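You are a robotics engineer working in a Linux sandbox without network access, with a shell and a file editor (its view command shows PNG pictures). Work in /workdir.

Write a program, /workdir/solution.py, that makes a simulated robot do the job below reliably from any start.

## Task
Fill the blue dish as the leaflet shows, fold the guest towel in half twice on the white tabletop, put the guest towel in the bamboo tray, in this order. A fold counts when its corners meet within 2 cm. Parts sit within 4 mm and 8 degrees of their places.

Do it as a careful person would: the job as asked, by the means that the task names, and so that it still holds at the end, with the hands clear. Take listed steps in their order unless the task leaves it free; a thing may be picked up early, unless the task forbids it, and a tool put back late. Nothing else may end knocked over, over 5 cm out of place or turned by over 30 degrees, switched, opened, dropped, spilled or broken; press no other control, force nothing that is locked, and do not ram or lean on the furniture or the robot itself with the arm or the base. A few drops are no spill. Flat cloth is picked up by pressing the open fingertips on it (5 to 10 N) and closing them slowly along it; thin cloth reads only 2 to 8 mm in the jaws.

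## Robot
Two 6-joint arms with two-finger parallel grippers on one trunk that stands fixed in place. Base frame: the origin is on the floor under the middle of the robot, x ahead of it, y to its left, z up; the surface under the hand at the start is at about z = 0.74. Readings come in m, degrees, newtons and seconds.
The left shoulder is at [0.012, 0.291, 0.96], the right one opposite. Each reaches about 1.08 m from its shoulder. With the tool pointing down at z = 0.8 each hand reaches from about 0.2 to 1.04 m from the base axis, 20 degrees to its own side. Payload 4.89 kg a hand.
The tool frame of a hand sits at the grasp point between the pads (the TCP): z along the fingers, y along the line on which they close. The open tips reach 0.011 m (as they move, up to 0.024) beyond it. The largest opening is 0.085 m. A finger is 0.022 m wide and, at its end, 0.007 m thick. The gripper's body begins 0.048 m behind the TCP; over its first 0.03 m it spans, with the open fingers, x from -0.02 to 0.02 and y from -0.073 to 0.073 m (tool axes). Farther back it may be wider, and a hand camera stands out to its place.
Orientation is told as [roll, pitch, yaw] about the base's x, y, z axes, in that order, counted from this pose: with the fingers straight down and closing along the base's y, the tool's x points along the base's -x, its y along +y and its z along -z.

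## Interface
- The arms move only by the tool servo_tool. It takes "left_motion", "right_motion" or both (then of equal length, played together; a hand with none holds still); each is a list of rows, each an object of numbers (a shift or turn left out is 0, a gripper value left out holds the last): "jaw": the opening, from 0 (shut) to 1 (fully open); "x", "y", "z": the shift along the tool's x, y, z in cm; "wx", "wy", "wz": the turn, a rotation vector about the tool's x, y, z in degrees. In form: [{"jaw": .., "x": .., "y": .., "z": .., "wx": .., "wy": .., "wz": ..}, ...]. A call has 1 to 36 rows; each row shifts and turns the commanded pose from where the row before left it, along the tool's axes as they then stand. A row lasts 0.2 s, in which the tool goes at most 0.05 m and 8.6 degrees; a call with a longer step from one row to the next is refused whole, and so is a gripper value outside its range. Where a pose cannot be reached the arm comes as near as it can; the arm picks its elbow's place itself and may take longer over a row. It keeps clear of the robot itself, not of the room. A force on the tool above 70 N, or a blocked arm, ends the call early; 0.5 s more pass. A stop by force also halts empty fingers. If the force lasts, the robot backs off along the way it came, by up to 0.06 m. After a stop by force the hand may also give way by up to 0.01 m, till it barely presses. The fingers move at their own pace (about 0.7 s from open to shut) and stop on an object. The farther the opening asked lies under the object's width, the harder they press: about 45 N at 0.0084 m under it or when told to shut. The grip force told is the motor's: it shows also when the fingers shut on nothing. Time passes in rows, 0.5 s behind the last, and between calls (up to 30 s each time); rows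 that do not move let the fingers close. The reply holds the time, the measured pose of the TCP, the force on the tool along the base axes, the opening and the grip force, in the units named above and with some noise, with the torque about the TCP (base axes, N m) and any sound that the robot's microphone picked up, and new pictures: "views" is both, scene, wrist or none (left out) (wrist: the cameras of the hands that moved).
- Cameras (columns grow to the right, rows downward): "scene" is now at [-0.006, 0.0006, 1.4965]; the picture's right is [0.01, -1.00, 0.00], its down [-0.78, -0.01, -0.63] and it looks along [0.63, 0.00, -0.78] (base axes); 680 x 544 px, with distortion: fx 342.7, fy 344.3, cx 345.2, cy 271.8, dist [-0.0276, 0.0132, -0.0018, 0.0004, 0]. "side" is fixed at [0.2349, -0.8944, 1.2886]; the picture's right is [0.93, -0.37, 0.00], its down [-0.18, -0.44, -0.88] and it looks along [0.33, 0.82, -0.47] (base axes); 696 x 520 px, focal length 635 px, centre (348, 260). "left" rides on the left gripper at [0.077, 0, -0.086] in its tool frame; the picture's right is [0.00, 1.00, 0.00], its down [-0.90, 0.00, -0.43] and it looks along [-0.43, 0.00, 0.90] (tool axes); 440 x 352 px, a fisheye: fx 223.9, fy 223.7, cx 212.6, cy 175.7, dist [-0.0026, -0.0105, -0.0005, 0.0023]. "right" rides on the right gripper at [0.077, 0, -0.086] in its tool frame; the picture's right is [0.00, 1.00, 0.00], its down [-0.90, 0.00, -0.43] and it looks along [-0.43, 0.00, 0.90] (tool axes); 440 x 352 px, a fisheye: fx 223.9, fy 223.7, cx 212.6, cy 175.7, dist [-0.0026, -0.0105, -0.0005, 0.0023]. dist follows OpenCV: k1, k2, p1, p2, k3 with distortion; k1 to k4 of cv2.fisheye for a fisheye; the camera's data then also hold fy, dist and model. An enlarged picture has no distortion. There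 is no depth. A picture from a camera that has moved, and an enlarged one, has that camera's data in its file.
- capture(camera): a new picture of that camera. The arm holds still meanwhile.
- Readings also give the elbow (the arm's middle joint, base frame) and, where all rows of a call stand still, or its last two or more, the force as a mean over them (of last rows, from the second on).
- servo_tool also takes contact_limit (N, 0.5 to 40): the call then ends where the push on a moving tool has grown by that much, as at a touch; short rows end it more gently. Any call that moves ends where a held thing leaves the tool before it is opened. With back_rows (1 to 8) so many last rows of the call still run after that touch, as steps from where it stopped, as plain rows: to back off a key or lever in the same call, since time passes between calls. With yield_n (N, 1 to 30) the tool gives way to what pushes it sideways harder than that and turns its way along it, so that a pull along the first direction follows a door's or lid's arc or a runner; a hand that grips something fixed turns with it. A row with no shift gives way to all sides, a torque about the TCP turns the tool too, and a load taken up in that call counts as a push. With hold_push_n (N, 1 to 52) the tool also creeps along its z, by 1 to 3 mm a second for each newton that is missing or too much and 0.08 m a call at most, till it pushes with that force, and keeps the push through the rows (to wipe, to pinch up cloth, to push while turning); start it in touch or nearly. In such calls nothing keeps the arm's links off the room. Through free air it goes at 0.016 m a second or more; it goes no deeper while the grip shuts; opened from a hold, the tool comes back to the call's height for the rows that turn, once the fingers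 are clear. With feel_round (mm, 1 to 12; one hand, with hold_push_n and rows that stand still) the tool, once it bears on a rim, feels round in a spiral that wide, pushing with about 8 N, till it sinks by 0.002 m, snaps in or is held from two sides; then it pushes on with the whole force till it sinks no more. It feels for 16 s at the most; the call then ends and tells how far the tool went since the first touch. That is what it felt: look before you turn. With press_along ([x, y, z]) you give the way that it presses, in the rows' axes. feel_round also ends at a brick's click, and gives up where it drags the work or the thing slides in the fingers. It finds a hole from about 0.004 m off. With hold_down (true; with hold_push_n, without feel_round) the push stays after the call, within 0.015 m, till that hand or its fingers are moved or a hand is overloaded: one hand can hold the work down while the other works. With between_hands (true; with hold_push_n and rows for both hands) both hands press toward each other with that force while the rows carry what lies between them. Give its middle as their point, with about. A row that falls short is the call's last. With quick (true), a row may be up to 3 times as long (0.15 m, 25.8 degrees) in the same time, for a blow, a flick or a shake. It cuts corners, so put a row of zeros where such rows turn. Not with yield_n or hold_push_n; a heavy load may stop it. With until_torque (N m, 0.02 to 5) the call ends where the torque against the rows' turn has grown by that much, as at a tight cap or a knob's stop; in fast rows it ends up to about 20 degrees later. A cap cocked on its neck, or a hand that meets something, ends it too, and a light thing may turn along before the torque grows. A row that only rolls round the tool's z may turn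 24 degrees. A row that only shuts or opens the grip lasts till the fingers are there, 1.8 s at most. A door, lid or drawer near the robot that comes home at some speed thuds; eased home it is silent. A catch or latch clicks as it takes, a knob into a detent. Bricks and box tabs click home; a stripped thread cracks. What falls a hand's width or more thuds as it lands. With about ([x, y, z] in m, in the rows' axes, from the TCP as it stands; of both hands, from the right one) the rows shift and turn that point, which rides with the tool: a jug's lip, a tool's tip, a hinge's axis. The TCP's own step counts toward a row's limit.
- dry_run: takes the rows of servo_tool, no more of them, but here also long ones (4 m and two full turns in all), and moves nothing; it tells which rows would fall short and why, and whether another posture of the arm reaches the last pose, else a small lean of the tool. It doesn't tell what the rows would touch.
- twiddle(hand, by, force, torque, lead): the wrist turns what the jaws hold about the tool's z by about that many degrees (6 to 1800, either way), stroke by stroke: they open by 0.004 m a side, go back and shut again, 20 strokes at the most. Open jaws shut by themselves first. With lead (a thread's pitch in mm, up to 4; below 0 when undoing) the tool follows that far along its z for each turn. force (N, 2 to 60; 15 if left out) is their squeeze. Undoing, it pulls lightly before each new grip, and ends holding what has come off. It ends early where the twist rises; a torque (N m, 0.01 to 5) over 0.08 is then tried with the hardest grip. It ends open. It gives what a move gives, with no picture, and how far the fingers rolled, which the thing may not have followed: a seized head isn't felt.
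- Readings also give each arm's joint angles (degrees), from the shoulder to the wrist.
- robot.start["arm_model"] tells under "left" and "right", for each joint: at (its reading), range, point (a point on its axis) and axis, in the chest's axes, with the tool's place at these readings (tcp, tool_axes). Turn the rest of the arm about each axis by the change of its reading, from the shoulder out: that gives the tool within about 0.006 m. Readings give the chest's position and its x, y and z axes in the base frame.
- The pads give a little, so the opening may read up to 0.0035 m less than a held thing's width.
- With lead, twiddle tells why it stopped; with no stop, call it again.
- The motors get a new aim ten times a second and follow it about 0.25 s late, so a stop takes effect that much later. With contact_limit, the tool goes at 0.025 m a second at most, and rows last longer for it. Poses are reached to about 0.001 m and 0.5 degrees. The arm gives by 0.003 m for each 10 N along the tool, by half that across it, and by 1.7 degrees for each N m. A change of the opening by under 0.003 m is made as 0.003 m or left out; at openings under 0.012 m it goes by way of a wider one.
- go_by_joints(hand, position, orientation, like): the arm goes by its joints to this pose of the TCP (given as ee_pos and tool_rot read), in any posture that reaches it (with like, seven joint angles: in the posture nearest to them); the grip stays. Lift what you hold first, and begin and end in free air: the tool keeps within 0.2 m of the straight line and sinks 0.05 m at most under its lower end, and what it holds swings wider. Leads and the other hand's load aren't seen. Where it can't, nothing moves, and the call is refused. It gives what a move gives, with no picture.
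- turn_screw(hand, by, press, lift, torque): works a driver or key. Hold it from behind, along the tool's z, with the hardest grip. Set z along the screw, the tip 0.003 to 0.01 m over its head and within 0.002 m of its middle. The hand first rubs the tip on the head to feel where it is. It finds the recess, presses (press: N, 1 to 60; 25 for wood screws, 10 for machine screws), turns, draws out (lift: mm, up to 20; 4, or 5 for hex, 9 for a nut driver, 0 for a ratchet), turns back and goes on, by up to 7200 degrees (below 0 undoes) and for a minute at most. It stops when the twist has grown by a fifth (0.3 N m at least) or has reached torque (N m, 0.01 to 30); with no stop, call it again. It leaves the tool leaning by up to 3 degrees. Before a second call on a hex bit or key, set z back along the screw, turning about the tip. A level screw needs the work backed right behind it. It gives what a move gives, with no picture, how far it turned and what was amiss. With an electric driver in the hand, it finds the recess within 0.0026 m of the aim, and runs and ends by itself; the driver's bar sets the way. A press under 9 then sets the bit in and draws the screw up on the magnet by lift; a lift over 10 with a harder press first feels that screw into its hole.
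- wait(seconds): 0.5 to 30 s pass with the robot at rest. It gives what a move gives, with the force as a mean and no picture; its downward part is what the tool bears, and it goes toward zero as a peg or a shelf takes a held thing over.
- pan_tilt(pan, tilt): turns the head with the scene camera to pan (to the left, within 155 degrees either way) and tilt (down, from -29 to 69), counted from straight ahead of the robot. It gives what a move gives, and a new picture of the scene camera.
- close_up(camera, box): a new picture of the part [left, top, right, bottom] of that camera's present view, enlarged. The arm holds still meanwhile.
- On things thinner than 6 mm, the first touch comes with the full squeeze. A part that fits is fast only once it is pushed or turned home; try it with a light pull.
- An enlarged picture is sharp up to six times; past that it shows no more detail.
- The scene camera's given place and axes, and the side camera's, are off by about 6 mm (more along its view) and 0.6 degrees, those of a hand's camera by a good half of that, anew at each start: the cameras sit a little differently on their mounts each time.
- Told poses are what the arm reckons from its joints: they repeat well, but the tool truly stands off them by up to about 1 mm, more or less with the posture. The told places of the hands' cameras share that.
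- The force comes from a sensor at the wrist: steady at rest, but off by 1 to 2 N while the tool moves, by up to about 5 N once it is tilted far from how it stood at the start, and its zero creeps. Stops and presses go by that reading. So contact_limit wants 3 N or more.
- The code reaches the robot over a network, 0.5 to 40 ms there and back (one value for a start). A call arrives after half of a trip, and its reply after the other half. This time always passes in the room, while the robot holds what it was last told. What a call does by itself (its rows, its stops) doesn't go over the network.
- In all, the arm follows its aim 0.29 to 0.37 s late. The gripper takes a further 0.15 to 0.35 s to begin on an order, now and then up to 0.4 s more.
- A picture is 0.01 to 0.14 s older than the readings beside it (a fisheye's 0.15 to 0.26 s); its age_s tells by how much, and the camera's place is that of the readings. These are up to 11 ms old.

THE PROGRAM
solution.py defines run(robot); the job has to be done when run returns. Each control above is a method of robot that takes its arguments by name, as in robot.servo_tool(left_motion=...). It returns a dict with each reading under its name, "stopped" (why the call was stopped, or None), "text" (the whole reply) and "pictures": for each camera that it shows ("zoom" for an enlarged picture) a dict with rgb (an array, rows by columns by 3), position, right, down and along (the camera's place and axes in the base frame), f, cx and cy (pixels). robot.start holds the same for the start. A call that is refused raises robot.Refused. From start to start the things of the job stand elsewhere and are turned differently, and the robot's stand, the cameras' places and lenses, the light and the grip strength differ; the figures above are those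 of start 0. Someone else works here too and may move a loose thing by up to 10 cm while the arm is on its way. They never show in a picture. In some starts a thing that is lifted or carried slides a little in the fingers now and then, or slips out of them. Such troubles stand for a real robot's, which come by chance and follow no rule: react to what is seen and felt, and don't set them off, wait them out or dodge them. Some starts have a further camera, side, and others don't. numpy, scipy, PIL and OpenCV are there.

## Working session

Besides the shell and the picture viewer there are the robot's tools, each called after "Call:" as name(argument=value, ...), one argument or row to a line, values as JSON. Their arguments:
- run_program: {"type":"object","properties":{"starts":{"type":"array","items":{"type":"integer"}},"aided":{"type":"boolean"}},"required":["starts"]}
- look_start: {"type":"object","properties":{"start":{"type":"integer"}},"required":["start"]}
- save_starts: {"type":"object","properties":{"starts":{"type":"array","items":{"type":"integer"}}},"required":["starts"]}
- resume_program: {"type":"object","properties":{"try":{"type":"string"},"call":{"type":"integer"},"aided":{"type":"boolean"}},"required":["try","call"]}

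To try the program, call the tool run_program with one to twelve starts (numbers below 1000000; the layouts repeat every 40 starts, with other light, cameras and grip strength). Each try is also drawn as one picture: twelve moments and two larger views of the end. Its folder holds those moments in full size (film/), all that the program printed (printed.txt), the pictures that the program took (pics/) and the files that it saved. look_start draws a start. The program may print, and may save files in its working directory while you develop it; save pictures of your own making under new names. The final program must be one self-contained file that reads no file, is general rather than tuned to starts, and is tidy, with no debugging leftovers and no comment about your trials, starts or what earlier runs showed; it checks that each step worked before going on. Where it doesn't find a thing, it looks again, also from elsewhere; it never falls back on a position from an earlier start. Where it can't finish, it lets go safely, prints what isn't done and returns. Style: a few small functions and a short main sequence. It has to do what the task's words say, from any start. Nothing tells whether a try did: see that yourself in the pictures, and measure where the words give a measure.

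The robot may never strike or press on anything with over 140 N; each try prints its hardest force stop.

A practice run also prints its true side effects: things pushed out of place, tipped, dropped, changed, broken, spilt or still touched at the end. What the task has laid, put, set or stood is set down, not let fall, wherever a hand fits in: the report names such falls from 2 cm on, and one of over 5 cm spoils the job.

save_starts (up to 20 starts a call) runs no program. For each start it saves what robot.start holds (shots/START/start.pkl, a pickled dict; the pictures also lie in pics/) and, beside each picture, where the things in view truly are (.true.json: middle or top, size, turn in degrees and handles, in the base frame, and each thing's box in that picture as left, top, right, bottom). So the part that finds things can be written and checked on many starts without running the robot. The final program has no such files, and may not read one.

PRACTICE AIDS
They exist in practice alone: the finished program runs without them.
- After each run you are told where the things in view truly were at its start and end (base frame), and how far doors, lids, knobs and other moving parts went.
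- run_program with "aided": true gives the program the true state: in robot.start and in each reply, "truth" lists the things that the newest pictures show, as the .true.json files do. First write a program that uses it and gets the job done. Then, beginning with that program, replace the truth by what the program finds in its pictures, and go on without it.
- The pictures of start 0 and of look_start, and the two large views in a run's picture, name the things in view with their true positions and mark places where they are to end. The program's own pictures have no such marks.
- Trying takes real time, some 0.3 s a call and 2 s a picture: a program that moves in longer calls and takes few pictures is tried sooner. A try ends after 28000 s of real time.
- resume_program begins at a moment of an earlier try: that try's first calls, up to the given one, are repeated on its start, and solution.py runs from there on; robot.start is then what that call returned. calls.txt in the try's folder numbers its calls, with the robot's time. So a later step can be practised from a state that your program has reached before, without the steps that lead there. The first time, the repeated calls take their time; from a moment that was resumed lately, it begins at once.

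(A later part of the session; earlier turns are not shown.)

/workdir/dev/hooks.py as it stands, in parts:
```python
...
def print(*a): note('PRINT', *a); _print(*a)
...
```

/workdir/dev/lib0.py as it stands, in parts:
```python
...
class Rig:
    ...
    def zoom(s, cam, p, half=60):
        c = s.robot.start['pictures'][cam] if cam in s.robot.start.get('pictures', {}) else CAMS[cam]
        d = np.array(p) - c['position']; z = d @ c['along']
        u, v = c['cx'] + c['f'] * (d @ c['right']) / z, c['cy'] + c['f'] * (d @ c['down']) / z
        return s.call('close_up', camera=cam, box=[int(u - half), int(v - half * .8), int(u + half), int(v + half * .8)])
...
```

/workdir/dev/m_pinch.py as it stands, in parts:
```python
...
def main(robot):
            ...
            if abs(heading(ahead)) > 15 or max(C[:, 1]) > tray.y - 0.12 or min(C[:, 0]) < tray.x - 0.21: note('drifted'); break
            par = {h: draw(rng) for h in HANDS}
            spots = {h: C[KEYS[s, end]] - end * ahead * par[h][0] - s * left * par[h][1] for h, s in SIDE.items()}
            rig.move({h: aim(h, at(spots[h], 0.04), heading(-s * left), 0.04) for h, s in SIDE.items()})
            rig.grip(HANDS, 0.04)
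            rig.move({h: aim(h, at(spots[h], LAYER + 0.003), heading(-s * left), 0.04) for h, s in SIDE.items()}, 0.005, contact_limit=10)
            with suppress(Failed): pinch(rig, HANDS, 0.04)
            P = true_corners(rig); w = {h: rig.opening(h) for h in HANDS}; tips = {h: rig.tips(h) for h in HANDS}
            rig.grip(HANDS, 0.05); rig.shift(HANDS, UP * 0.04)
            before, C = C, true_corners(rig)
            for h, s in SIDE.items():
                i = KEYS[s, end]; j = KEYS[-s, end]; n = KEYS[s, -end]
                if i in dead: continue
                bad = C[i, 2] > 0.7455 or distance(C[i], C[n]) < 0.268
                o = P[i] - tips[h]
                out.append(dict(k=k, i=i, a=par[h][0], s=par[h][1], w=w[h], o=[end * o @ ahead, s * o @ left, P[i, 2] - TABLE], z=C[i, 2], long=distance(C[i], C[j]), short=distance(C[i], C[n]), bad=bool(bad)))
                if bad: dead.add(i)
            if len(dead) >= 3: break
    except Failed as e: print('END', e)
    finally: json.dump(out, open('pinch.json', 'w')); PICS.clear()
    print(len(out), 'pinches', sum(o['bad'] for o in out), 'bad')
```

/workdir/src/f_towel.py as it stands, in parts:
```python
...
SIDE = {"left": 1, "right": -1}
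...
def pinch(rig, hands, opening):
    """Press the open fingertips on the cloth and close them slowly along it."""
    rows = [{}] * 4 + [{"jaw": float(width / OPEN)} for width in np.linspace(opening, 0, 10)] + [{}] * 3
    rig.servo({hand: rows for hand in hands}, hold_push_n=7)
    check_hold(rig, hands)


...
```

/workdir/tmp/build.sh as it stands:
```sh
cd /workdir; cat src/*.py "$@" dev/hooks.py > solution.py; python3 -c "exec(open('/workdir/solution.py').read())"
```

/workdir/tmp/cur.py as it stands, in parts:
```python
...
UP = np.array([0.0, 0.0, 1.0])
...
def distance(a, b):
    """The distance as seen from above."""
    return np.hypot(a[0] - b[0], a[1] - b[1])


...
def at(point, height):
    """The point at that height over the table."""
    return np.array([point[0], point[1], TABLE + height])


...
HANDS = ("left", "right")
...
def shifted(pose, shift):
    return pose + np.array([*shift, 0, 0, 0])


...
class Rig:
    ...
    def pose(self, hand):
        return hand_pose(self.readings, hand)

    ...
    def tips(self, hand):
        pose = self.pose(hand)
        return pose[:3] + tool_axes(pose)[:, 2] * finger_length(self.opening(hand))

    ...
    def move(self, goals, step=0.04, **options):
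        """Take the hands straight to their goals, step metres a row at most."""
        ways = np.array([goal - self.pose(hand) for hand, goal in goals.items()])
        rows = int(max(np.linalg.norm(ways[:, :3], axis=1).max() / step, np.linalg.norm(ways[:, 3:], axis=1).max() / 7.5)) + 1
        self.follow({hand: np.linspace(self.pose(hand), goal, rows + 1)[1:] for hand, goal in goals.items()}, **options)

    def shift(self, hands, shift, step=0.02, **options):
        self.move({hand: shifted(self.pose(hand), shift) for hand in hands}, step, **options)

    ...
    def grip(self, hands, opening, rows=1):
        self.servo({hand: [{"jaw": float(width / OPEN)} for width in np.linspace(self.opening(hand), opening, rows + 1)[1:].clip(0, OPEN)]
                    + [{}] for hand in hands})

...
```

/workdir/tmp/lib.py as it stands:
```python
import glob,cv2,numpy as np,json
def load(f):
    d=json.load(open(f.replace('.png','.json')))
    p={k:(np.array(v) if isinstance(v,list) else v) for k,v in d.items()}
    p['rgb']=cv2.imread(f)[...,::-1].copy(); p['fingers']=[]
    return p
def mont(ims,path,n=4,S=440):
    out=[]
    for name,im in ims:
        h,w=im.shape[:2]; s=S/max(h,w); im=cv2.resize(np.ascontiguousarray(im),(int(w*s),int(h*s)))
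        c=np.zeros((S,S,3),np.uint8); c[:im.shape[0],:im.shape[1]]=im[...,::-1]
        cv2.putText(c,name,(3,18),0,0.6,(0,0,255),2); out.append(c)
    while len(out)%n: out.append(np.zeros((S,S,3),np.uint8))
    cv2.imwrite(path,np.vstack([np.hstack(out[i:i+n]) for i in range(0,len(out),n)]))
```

Call:
run_program(
  starts=[0,1,7,24,28,39],
  aided=true,
)

```text
start 0: the program ran to its end; ended at 100 s after 44 calls; force stops 0; side effects: none; picture: runs/045_start0/film.png
truly, at the start (base frame, m): guest dish middle [0.462, -0.348, 0.748], turned -84.0 degrees; slatted drainer middle [0.561, -0.303, 0.748], turned 93.0 degrees; guest soap middle [0.716, -0.311, 0.751], turned -67.0 degrees; guest nailbrush middle [0.64, -0.495, 0.754], turned -67.0 degrees; guest towel middle [0.637, 0.018, 0.743], its own corners [[0.47, 0.218, 0.743], [0.522, -0.2, 0.743], [0.797, -0.177, 0.743], [0.745, 0.241, 0.743]], 100% lying open; white tabletop top [0.72, 0.0, 0.74], turned -90.0 degrees; bamboo tray top [0.58, 0.385, 0.745], turned -90.0 degrees; leaflet middle [0.912, -0.191, 0.873], turned -92.0 degrees; bamboo tray middle [0.58, 0.385, 0.751], turned -90.0 degrees
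truly, at the end (base frame, m): guest dish middle [0.462, -0.348, 0.748], turned -84.0 degrees; slatted drainer middle [0.561, -0.303, 0.748], turned 93.0 degrees; guest soap middle [0.716, -0.311, 0.751], turned -67.0 degrees; guest nailbrush middle [0.64, -0.495, 0.754], turned -67.0 degrees; guest towel middle [0.618, 0.022, 0.743], its own corners [[0.481, 0.237, 0.745], [0.475, -0.172, 0.743], [0.742, -0.191, 0.744], [0.748, 0.227, 0.743]], 100% lying open; white tabletop top [0.72, 0.0, 0.74], turned -90.0 degrees; bamboo tray top [0.58, 0.385, 0.745], turned -90.0 degrees; bamboo tray middle [0.58, 0.385, 0.751], turned -90.0 degrees; leaflet middle [0.912, -0.191, 0.873], turned -92.0 degrees
4 pinches 3 bad

start 1: the program ran to its end; ended at 120 s after 52 calls; force stops 0; side effects: none; picture: runs/045_start1/film.png
truly, at the start (base frame, m): guest dish middle [0.625, -0.335, 0.748], turned -80.0 degrees; slatted drainer middle [0.762, -0.271, 0.748], turned -36.0 degrees; guest soap middle [0.811, -0.5, 0.751], turned 130.0 degrees; guest nailbrush middle [0.854, -0.27, 0.754], turned 165.0 degrees; guest towel middle [0.74, -0.001, 0.743], its own corners [[0.571, 0.198, 0.743], [0.625, -0.22, 0.743], [0.9, -0.196, 0.743], [0.847, 0.222, 0.743]], 100% lying open; white tabletop top [0.87, 0.0, 0.74], turned -90.0 degrees; bamboo tray top [0.73, 0.385, 0.745], turned -90.0 degrees; bamboo tray middle [0.73, 0.385, 0.751], turned -90.0 degrees
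truly, at the end (base frame, m): guest dish middle [0.625, -0.335, 0.748], turned -80.0 degrees; slatted drainer middle [0.762, -0.271, 0.748], turned -36.0 degrees; guest soap middle [0.811, -0.5, 0.751], turned 130.0 degrees; guest nailbrush middle [0.854, -0.27, 0.754], turned 165.0 degrees; guest towel middle [0.715, 0.021, 0.743], its own corners [[0.576, 0.236, 0.746], [0.586, -0.181, 0.743], [0.841, -0.186, 0.743], [0.84, 0.225, 0.743]], 99% lying open; white tabletop top [0.87, 0.0, 0.74], turned -90.0 degrees; bamboo tray top [0.73, 0.385, 0.745], turned -90.0 degrees; bamboo tray middle [0.73, 0.385, 0.751], turned -90.0 degrees; leaflet middle [1.016, -0.327, 0.873], turned -93.0 degrees
5 pinches 3 bad

start 7: the program ran to its end; ended at 91 s after 44 calls; force stops 0; side effects: none; picture: runs/045_start7/film.png
truly, at the start (base frame, m): guest dish middle [0.464, -0.47, 0.748], turned 60.0 degrees; slatted drainer middle [0.708, -0.415, 0.748], turned -84.0 degrees; guest soap middle [0.608, -0.32, 0.751], turned 71.0 degrees; guest nailbrush middle [0.586, -0.438, 0.754], turned 52.0 degrees; guest towel middle [0.606, -0.043, 0.743], its own corners [[0.422, 0.141, 0.743], [0.509, -0.27, 0.743], [0.781, -0.224, 0.743], [0.694, 0.188, 0.743]], 100% lying open; white tabletop top [0.72, -0.05, 0.74], turned -90.0 degrees; bamboo tray top [0.58, 0.335, 0.745], turned -90.0 degrees; bamboo tray middle [0.58, 0.335, 0.751], turned -90.0 degrees
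truly, at the end (base frame, m): guest dish middle [0.464, -0.47, 0.748], turned 60.0 degrees; slatted drainer middle [0.708, -0.415, 0.748], turned -84.0 degrees; guest soap middle [0.608, -0.32, 0.751], turned 71.0 degrees; guest nailbrush middle [0.586, -0.438, 0.754], turned 52.0 degrees; guest towel middle [0.59, -0.019, 0.743], its own corners [[0.428, 0.179, 0.746], [0.478, -0.229, 0.743], [0.739, -0.214, 0.743], [0.695, 0.201, 0.743]], 100% lying open; white tabletop top [0.72, -0.05, 0.74], turned -90.0 degrees; bamboo tray top [0.58, 0.335, 0.745], turned -90.0 degrees; bamboo tray middle [0.58, 0.335, 0.751], turned -90.0 degrees
4 pinches 3 bad

start 24: the program ran to its end; ended at 104 s after 44 calls; force stops 0; side effects: none; picture: runs/045_start24/film.png
truly, at the start (base frame, m): guest dish middle [0.531, -0.17, 0.748], turned -92.0 degrees; slatted drainer middle [0.633, -0.167, 0.748], turned 16.0 degrees; guest soap middle [0.753, -0.264, 0.751], turned 154.0 degrees; guest nailbrush middle [0.792, -0.37, 0.754], turned -98.0 degrees; guest towel middle [0.69, 0.099, 0.743], its own corners [[0.522, 0.298, 0.743], [0.575, -0.12, 0.743], [0.85, -0.096, 0.743], [0.797, 0.322, 0.743]], 100% lying open; white tabletop top [0.82, 0.1, 0.74], turned -90.0 degrees; bamboo tray top [0.68, 0.485, 0.745], turned -90.0 degrees; bamboo tray middle [0.68, 0.485, 0.751], turned -90.0 degrees; leaflet middle [0.975, -0.09, 0.873], turned -87.0 degrees
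truly, at the end (base frame, m): guest dish middle [0.528, -0.17, 0.748], turned -89.0 degrees; slatted drainer middle [0.633, -0.167, 0.748], turned 16.0 degrees; guest soap middle [0.753, -0.264, 0.751], turned 154.0 degrees; guest nailbrush middle [0.792, -0.37, 0.754], turned -98.0 degrees; guest towel middle [0.657, 0.119, 0.743], its own corners [[0.522, 0.334, 0.744], [0.518, -0.078, 0.743], [0.783, -0.093, 0.743], [0.786, 0.325, 0.743]], 100% lying open; white tabletop top [0.82, 0.1, 0.74], turned -90.0 degrees; bamboo tray top [0.68, 0.485, 0.745], turned -90.0 degrees; bamboo tray middle [0.68, 0.485, 0.751], turned -90.0 degrees; leaflet middle [0.975, -0.09, 0.873], turned -87.0 degrees
4 pinches 3 bad

start 28: the program ran to its end; ended at 100 s after 44 calls; force stops 0; side effects: none; picture: runs/045_start28/film.png
truly, at the start (base frame, m): guest dish middle [0.578, -0.376, 0.748], turned 35.0 degrees; slatted drainer middle [0.757, -0.329, 0.748], turned -88.0 degrees; guest soap middle [0.574, -0.162, 0.751], turned 75.0 degrees; guest nailbrush middle [0.785, -0.155, 0.754], turned 83.0 degrees; guest towel middle [0.624, 0.115, 0.743], its own corners [[0.462, 0.318, 0.743], [0.504, -0.1, 0.743], [0.78, -0.084, 0.743], [0.737, 0.335, 0.743]], 100% lying open; white tabletop top [0.77, 0.1, 0.74], turned -90.0 degrees; bamboo tray top [0.63, 0.485, 0.745], turned -90.0 degrees; bamboo tray middle [0.63, 0.485, 0.751], turned -90.0 degrees
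truly, at the end (base frame, m): guest dish middle [0.578, -0.376, 0.748], turned 35.0 degrees; slatted drainer middle [0.757, -0.329, 0.748], turned -88.0 degrees; guest soap middle [0.574, -0.162, 0.751], turned 75.0 degrees; guest nailbrush middle [0.785, -0.155, 0.754], turned 83.0 degrees; guest towel middle [0.608, 0.115, 0.743], its own corners [[0.468, 0.325, 0.749], [0.469, -0.078, 0.743], [0.734, -0.091, 0.743], [0.735, 0.324, 0.743]], 98% lying open; white tabletop top [0.77, 0.1, 0.74], turned -90.0 degrees; bamboo tray top [0.63, 0.485, 0.745], turned -90.0 degrees; bamboo tray middle [0.63, 0.485, 0.751], turned -90.0 degrees
4 pinches 3 bad

start 39: the program ran to its end; ended at 98 s after 44 calls; force stops 0; side effects: none; picture: runs/045_start39/film.png
truly, at the start (base frame, m): guest dish middle [0.611, -0.368, 0.748], turned -141.0 degrees; slatted drainer middle [0.581, -0.512, 0.748], turned 87.0 degrees; guest soap middle [0.767, -0.479, 0.751], turned 141.0 degrees; guest nailbrush middle [0.735, -0.316, 0.754], turned -178.0 degrees; guest towel middle [0.626, -0.036, 0.743], its own corners [[0.452, 0.158, 0.743], [0.517, -0.258, 0.743], [0.792, -0.226, 0.743], [0.726, 0.19, 0.743]], 100% lying open; white tabletop top [0.77, -0.05, 0.74], turned -90.0 degrees; bamboo tray top [0.63, 0.335, 0.745], turned -90.0 degrees; bamboo tray middle [0.63, 0.335, 0.751], turned -90.0 degrees
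truly, at the end (base frame, m): guest dish middle [0.611, -0.368, 0.748], turned -141.0 degrees; slatted drainer middle [0.581, -0.512, 0.748], turned 87.0 degrees; guest soap middle [0.767, -0.479, 0.751], turned 141.0 degrees; guest nailbrush middle [0.735, -0.316, 0.754], turned -178.0 degrees; guest towel middle [0.612, -0.024, 0.743], its own corners [[0.47, 0.18, 0.745], [0.479, -0.225, 0.743], [0.746, -0.231, 0.748], [0.733, 0.187, 0.743]], 99% lying open; white tabletop top [0.77, -0.05, 0.74], turned -90.0 degrees; bamboo tray top [0.63, 0.335, 0.745], turned -90.0 degrees; bamboo tray middle [0.63, 0.335, 0.751], turned -90.0 degrees
4 pinches 4 bad
```

```bash
cd /workdir; cat > tmp/pn.py <<'E'
import sys,glob,json,numpy as np
for d in sorted(glob.glob(f'/workdir/runs/{sys.argv[1]}_*')):
    for o in json.load(open(d+'/pinch.json')):
        print(d.split('start')[-1],o['k'],o['i'],'a%.0f s%.0f w%.1f'%(o['a']*1e3,o['s']*1e3,o['w']*1e3),(np.array(o['o'])*1e3).round(),'z%.0f long%.0f short%.0f'%(o['z']*1e3,o['long']*1e3,o['short']*1e3),o['bad'])
E
python3 tmp/pn.py 045; python3 - <<'E'
exec(open('/workdir/tmp/lib.py').read())
ims=[]
for s in (1,28,39):
    ims+=[(f'{s} '+f.split('/')[-1][:3],load(f)['rgb']) for f in sorted(glob.glob(f'/workdir/runs/045_start{s}/pics/*zoom.png'))[-4:]]
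mont(ims,'/workdir/tmp/m0.png',6,280)
E
```

```text
0 0 3 a19 s22 w5.1 [ 2. 21.  2.] z743 long411 short269 False
0 0 2 a7 s14 w7.5 [ 3. 14.  2.] z743 long411 short261 True
0 1 0 a22 s41 w3.6 [ 4. 32. 13.] z745 long409 short267 True
0 1 1 a18 s36 w4.8 [ 8. 30.  3.] z743 long409 short268 True
1 0 3 a16 s43 w4.1 [18. 36.  5.] z743 long412 short266 True
1 0 2 a9 s42 w4.3 [-9. 34.  3.] z743 long412 short268 False
1 1 0 a12 s27 w4.3 [ 4. 23. 11.] z746 long411 short265 True
1 1 1 a23 s26 w5.5 [15. 20.  3.] z743 long411 short268 False
1 2 2 a21 s30 w7.2 [ 2. 24. 10.] z743 long411 short255 True
24 0 3 a13 s26 w5.2 [ 4. 25.  3.] z743 long413 short268 False
24 0 2 a17 s29 w4.4 [ 4. 28.  4.] z743 long413 short265 True
24 1 0 a17 s31 w4.4 [ 4. 30.  5.] z744 long412 short264 True
24 1 1 a23 s17 w5.2 [17. 16.  3.] z743 long412 short265 True
28 0 3 a23 s41 w4.4 [10. 36.  3.] z743 long410 short270 False
28 0 2 a21 s15 w6.8 [ 2. 12.  2.] z743 long410 short264 True
28 1 0 a7 s24 w4.1 [ 1. 17. 14.] z749 long403 short267 True
28 1 1 a24 s43 w6.5 [22. 36.  3.] z743 long403 short265 True
39 0 3 a16 s30 w4.4 [ 3. 26.  3.] z743 long416 short267 True
39 0 2 a9 s23 w4.8 [-2. 22.  6.] z748 long416 short267 True
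39 1 0 a18 s38 w4.4 [12. 25.  4.] z745 long405 short263 True
39 1 1 a9 s21 w4.8 [ 3. 17.  1.] z743 long405 short267 True
7 0 3 a19 s41 w4.0 [17. 33.  6.] z743 long411 short270 False
7 0 2 a22 s21 w4.0 [ 1. 20.  2.] z743 long411 short264 True
7 1 0 a12 s40 w5.5 [17. 28.  9.] z746 long411 short268 True
7 1 1 a6 s39 w2.0 [13. 30.  3.] z743 long411 short261 True
```

View /workdir/tmp/m0.png

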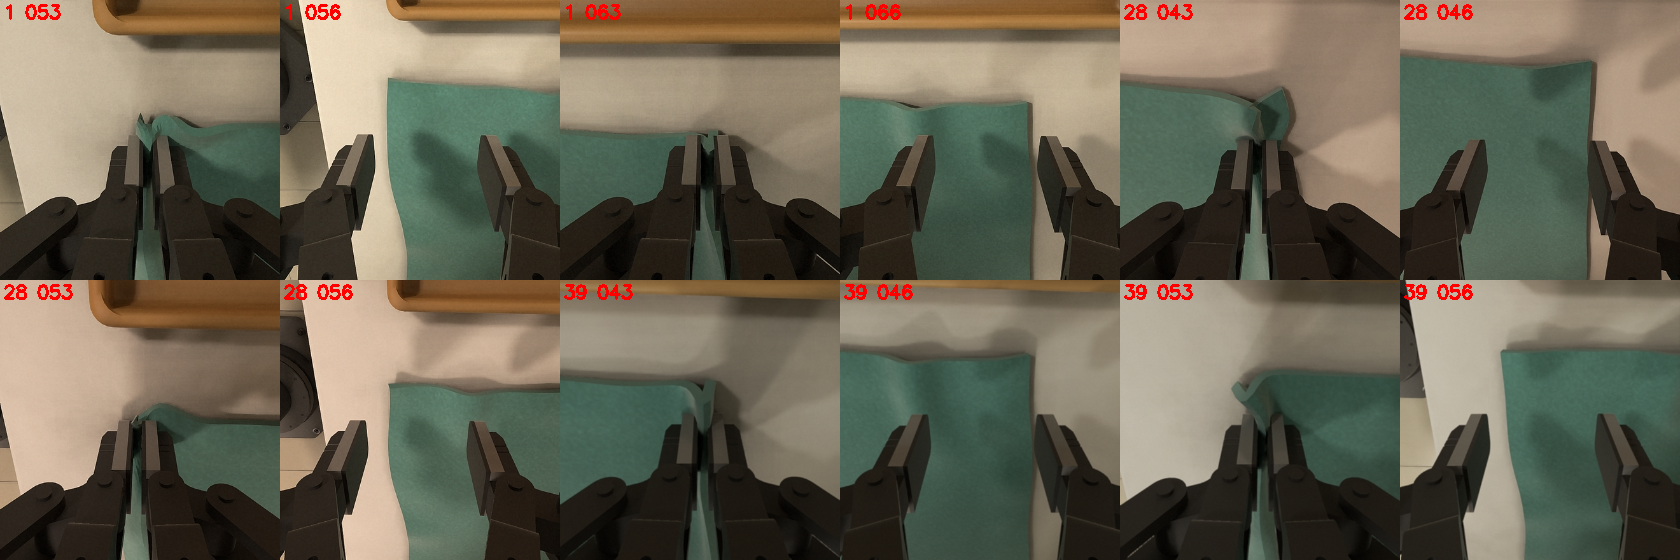

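```bash
cd /workdir && python3 - <<'E'
p='/workdir/dev/m_pinch.py'; s=open(p).read()
s=s.replace("""            rig.grip(HANDS, 0.05); rig.shift(HANDS, UP * 0.04)
""","""            mid = (C.mean(0) - at(tray, 0)) @ np.array([1, 0, 0]) + 0.015
            pull = ahead * end * np.clip(0.022 - end * mid * 0.6, 0.01, 0.04)
            fix = np.clip((tray.y - 0.37 - C[:, 1].mean()) * 0.5, -0.01, 0.01) * left
            with suppress(Failed): rig.move({h: shifted(rig.pose(h), pull + fix + s * left * 0.004 + UP * 0.012) for h, s in SIDE.items()}, 0.01)
            after = {h: rig.tips(h) for h in HANDS}
            rig.grip(HANDS, 0.05); rig.shift(HANDS, UP * 0.04)
""")
s=s.replace("bad = C[i, 2] > 0.7455 or distance(C[i], C[n]) < 0.268","r = C[i] - after[h]; bad = s * r @ left < par[h][1] - 0.022 or distance(C[i], C[n]) < 0.25")
s=s.replace("z=C[i, 2],","r=[end * r @ ahead, s * r @ left], z=C[i, 2],")
open(p,'w').write(s)
E
sh tmp/build.sh dev/m_pinch.py
```

```text
(no output)
```

Call:
run_program(
  starts=[0,1,7,28,39,5],
  aided=true,
)

```text
start 0: the program ran to its end; ended at 374 s after 172 calls; force stops 0; side effects: none; picture: runs/046_start0/film.png
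truly, at the start (base frame, m): guest dish middle [0.462, -0.348, 0.748], turned -84.0 degrees; slatted drainer middle [0.561, -0.303, 0.748], turned 93.0 degrees; guest soap middle [0.716, -0.311, 0.751], turned -67.0 degrees; guest nailbrush middle [0.64, -0.495, 0.754], turned -67.0 degrees; guest towel middle [0.637, 0.018, 0.743], its own corners [[0.47, 0.218, 0.743], [0.522, -0.2, 0.743], [0.797, -0.177, 0.743], [0.745, 0.241, 0.743]], 100% lying open; white tabletop top [0.72, 0.0, 0.74], turned -90.0 degrees; bamboo tray top [0.58, 0.385, 0.745], turned -90.0 degrees; leaflet middle [0.912, -0.191, 0.873], turned -92.0 degrees; bamboo tray middle [0.58, 0.385, 0.751], turned -90.0 degrees
truly, at the end (base frame, m): guest dish middle [0.462, -0.348, 0.748], turned -84.0 degrees; slatted drainer middle [0.561, -0.303, 0.748], turned 93.0 degrees; guest soap middle [0.716, -0.311, 0.751], turned -67.0 degrees; guest nailbrush middle [0.64, -0.495, 0.754], turned -67.0 degrees; guest towel middle [0.542, 0.009, 0.743], its own corners [[0.44, 0.245, 0.744], [0.37, -0.162, 0.746], [0.632, -0.222, 0.743], [0.707, 0.192, 0.743]], 100% lying open; white tabletop top [0.72, 0.0, 0.74], turned -90.0 degrees; bamboo tray top [0.58, 0.385, 0.745], turned -90.0 degrees; bamboo tray middle [0.58, 0.385, 0.751], turned -90.0 degrees
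32 pinches 0 bad

start 1: the program ran to its end; ended at 859 s after 388 calls; force stops 0; side effects: none; picture: runs/046_start1/film.png
truly, at the start (base frame, m): guest dish middle [0.625, -0.335, 0.748], turned -80.0 degrees; slatted drainer middle [0.762, -0.271, 0.748], turned -36.0 degrees; guest soap middle [0.811, -0.5, 0.751], turned 130.0 degrees; guest nailbrush middle [0.854, -0.27, 0.754], turned 165.0 degrees; guest towel middle [0.74, -0.001, 0.743], its own corners [[0.571, 0.198, 0.743], [0.625, -0.22, 0.743], [0.9, -0.196, 0.743], [0.847, 0.222, 0.743]], 100% lying open; white tabletop top [0.87, 0.0, 0.74], turned -90.0 degrees; bamboo tray top [0.73, 0.385, 0.745], turned -90.0 degrees; bamboo tray middle [0.73, 0.385, 0.751], turned -90.0 degrees
truly, at the end (base frame, m): guest dish middle [0.625, -0.335, 0.748], turned -80.0 degrees; slatted drainer middle [0.762, -0.271, 0.748], turned -36.0 degrees; guest soap middle [0.811, -0.5, 0.751], turned 130.0 degrees; guest nailbrush middle [0.854, -0.27, 0.754], turned 165.0 degrees; guest towel middle [0.691, 0.011, 0.743], its own corners [[0.548, 0.227, 0.745], [0.554, -0.189, 0.743], [0.826, -0.196, 0.743], [0.815, 0.221, 0.743]], 100% lying open; white tabletop top [0.87, 0.0, 0.74], turned -90.0 degrees; bamboo tray top [0.73, 0.385, 0.745], turned -90.0 degrees; bamboo tray middle [0.73, 0.385, 0.751], turned -90.0 degrees
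80 pinches 0 bad

start 7: the program ran to its end; ended at 180 s after 91 calls; force stops 0; side effects: none; picture: runs/046_start7/film.png
truly, at the start (base frame, m): guest dish middle [0.464, -0.47, 0.748], turned 60.0 degrees; slatted drainer middle [0.708, -0.415, 0.748], turned -84.0 degrees; guest soap middle [0.608, -0.32, 0.751], turned 71.0 degrees; guest nailbrush middle [0.586, -0.438, 0.754], turned 52.0 degrees; guest towel middle [0.606, -0.043, 0.743], its own corners [[0.422, 0.141, 0.743], [0.509, -0.27, 0.743], [0.781, -0.224, 0.743], [0.694, 0.188, 0.743]], 100% lying open; white tabletop top [0.72, -0.05, 0.74], turned -90.0 degrees; bamboo tray top [0.58, 0.335, 0.745], turned -90.0 degrees; bamboo tray middle [0.58, 0.335, 0.751], turned -90.0 degrees
truly, at the end (base frame, m): guest dish middle [0.464, -0.47, 0.748], turned 60.0 degrees; slatted drainer middle [0.708, -0.415, 0.748], turned -84.0 degrees; guest soap middle [0.608, -0.32, 0.751], turned 71.0 degrees; guest nailbrush middle [0.586, -0.438, 0.754], turned 52.0 degrees; guest towel middle [0.574, -0.048, 0.743], its own corners [[0.381, 0.121, 0.748], [0.503, -0.28, 0.743], [0.764, -0.211, 0.743], [0.642, 0.185, 0.743]], 100% lying open; white tabletop top [0.72, -0.05, 0.74], turned -90.0 degrees; bamboo tray top [0.58, 0.335, 0.745], turned -90.0 degrees; bamboo tray middle [0.58, 0.335, 0.751], turned -90.0 degrees; leaflet middle [0.939, -0.375, 0.873], turned -91.0 degrees
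14 pinches 0 bad

start 28: the program ran to its end; ended at 872 s after 388 calls; force stops 0; side effects: none; picture: runs/046_start28/film.png
truly, at the start (base frame, m): guest dish middle [0.578, -0.376, 0.748], turned 35.0 degrees; slatted drainer middle [0.757, -0.329, 0.748], turned -88.0 degrees; guest soap middle [0.574, -0.162, 0.751], turned 75.0 degrees; guest nailbrush middle [0.785, -0.155, 0.754], turned 83.0 degrees; guest towel middle [0.624, 0.115, 0.743], its own corners [[0.462, 0.318, 0.743], [0.504, -0.1, 0.743], [0.78, -0.084, 0.743], [0.737, 0.335, 0.743]], 100% lying open; white tabletop top [0.77, 0.1, 0.74], turned -90.0 degrees; bamboo tray top [0.63, 0.485, 0.745], turned -90.0 degrees; bamboo tray middle [0.63, 0.485, 0.751], turned -90.0 degrees
truly, at the end (base frame, m): guest dish middle [0.578, -0.376, 0.748], turned 35.0 degrees; slatted drainer middle [0.757, -0.329, 0.748], turned -88.0 degrees; guest soap middle [0.574, -0.162, 0.751], turned 75.0 degrees; guest nailbrush middle [0.785, -0.155, 0.754], turned 83.0 degrees; guest towel middle [0.586, 0.108, 0.743], its own corners [[0.457, 0.331, 0.747], [0.432, -0.079, 0.743], [0.699, -0.11, 0.743], [0.73, 0.306, 0.743]], 100% lying open; white tabletop top [0.77, 0.1, 0.74], turned -90.0 degrees; bamboo tray top [0.63, 0.485, 0.745], turned -90.0 degrees; bamboo tray middle [0.63, 0.485, 0.751], turned -90.0 degrees
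80 pinches 0 bad

start 39: the program ran to its end; ended at 493 s after 226 calls; force stops 0; side effects: none; picture: runs/046_start39/film.png
truly, at the start (base frame, m): guest dish middle [0.611, -0.368, 0.748], turned -141.0 degrees; slatted drainer middle [0.581, -0.512, 0.748], turned 87.0 degrees; guest soap middle [0.767, -0.479, 0.751], turned 141.0 degrees; guest nailbrush middle [0.735, -0.316, 0.754], turned -178.0 degrees; guest towel middle [0.626, -0.036, 0.743], its own corners [[0.452, 0.158, 0.743], [0.517, -0.258, 0.743], [0.792, -0.226, 0.743], [0.726, 0.19, 0.743]], 100% lying open; white tabletop top [0.77, -0.05, 0.74], turned -90.0 degrees; bamboo tray top [0.63, 0.335, 0.745], turned -90.0 degrees; bamboo tray middle [0.63, 0.335, 0.751], turned -90.0 degrees
truly, at the end (base frame, m): guest dish middle [0.611, -0.368, 0.748], turned -141.0 degrees; slatted drainer middle [0.581, -0.512, 0.748], turned 87.0 degrees; guest soap middle [0.767, -0.479, 0.751], turned 141.0 degrees; guest nailbrush middle [0.735, -0.316, 0.754], turned -178.0 degrees; guest towel middle [0.599, -0.038, 0.743], its own corners [[0.405, 0.131, 0.743], [0.52, -0.265, 0.743], [0.786, -0.206, 0.743], [0.66, 0.196, 0.743]], 100% lying open; white tabletop top [0.77, -0.05, 0.74], turned -90.0 degrees; bamboo tray top [0.63, 0.335, 0.745], turned -90.0 degrees; bamboo tray middle [0.63, 0.335, 0.751], turned -90.0 degrees; leaflet middle [0.949, -0.384, 0.873], turned -90.0 degrees
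44 pinches 0 bad

start 5: the program ran to its end; ended at 868 s after 388 calls; force stops 0; side effects: none; picture: runs/046_start5/film.png
truly, at the start (base frame, m): guest dish middle [0.687, -0.36, 0.748], turned 52.0 degrees; slatted drainer middle [0.771, -0.196, 0.748], turned -167.0 degrees; guest soap middle [0.945, -0.158, 0.751], turned 134.0 degrees; guest nailbrush middle [0.806, -0.352, 0.754], turned 5.0 degrees; guest towel middle [0.782, 0.11, 0.743], its own corners [[0.627, 0.319, 0.743], [0.655, -0.101, 0.743], [0.931, -0.094, 0.743], [0.903, 0.326, 0.743]], 100% lying open; white tabletop top [0.92, 0.1, 0.74], turned -90.0 degrees; bamboo tray top [0.78, 0.485, 0.745], turned -90.0 degrees; bamboo tray middle [0.78, 0.485, 0.751], turned -90.0 degrees
truly, at the end (base frame, m): guest dish middle [0.687, -0.36, 0.748], turned 52.0 degrees; slatted drainer middle [0.771, -0.196, 0.748], turned -167.0 degrees; guest soap middle [0.945, -0.158, 0.751], turned 134.0 degrees; guest nailbrush middle [0.806, -0.352, 0.754], turned 5.0 degrees; guest towel middle [0.747, 0.109, 0.743], its own corners [[0.613, 0.325, 0.752], [0.603, -0.088, 0.743], [0.875, -0.106, 0.743], [0.879, 0.315, 0.743]], 100% lying open; white tabletop top [0.92, 0.1, 0.74], turned -90.0 degrees; bamboo tray top [0.78, 0.485, 0.745], turned -90.0 degrees; bamboo tray middle [0.78, 0.485, 0.751], turned -90.0 degrees
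80 pinches 0 bad
```

```bash
cd /workdir; ls; ls src good dev tmp; wc -l src/*.py
```

```text
dev
good
pics
runs
shots
solution.py
src
start0
tmp
dev:
e1.py
e2.py
e3.py
e4.py
e5.py
e6.py
hooks.py
lib0.py
m_brush.py
m_dish.py
m_drop.py
m_pat.py
m_pinch.py
m_ruck.py
m_ruck2.py
m_towel.py
vis0.py

good:
solution_031.py
solution_042.py

src:
a_head.py
b_vision.py
c_rig.py
d_find.py
e_dish.py
f_towel.py
g_main.py

tmp:
a.png
after.py
b.png
b_vision_old.py
b_vision_prev.py
bdrop.sh
build.sh
cast.npy
cast.py
cast2.py
cur.py
dishres.py
dr.sh
f_towel_dev.py
fold1.json
lib.py
m0.png
m1.png
m2.png
meas.py
mk.py
mk2.py
mont.py
pe.py
pics.py
pn.py
prev.py
r25.png
r31.png
r34.png
r36.png
r37.png
sp.py
src_024b
src_before_recovery
src_final1
t1.py
t10.py
t11.py
t12.py
t13.py
t14.py
t15.py
t16.py
t2.py
t3.py
t3b.py
t4.py
t5.py
t6.py
t7.py
t8.py
t9.py
tags.py
tl.sh
tv.py
w.json
w.npy
   56 src/a_head.py
  184 src/b_vision.py
  154 src/c_rig.py
   86 src/d_find.py
  153 src/e_dish.py
  237 src/f_towel.py
   16 src/g_main.py
  886 total
```

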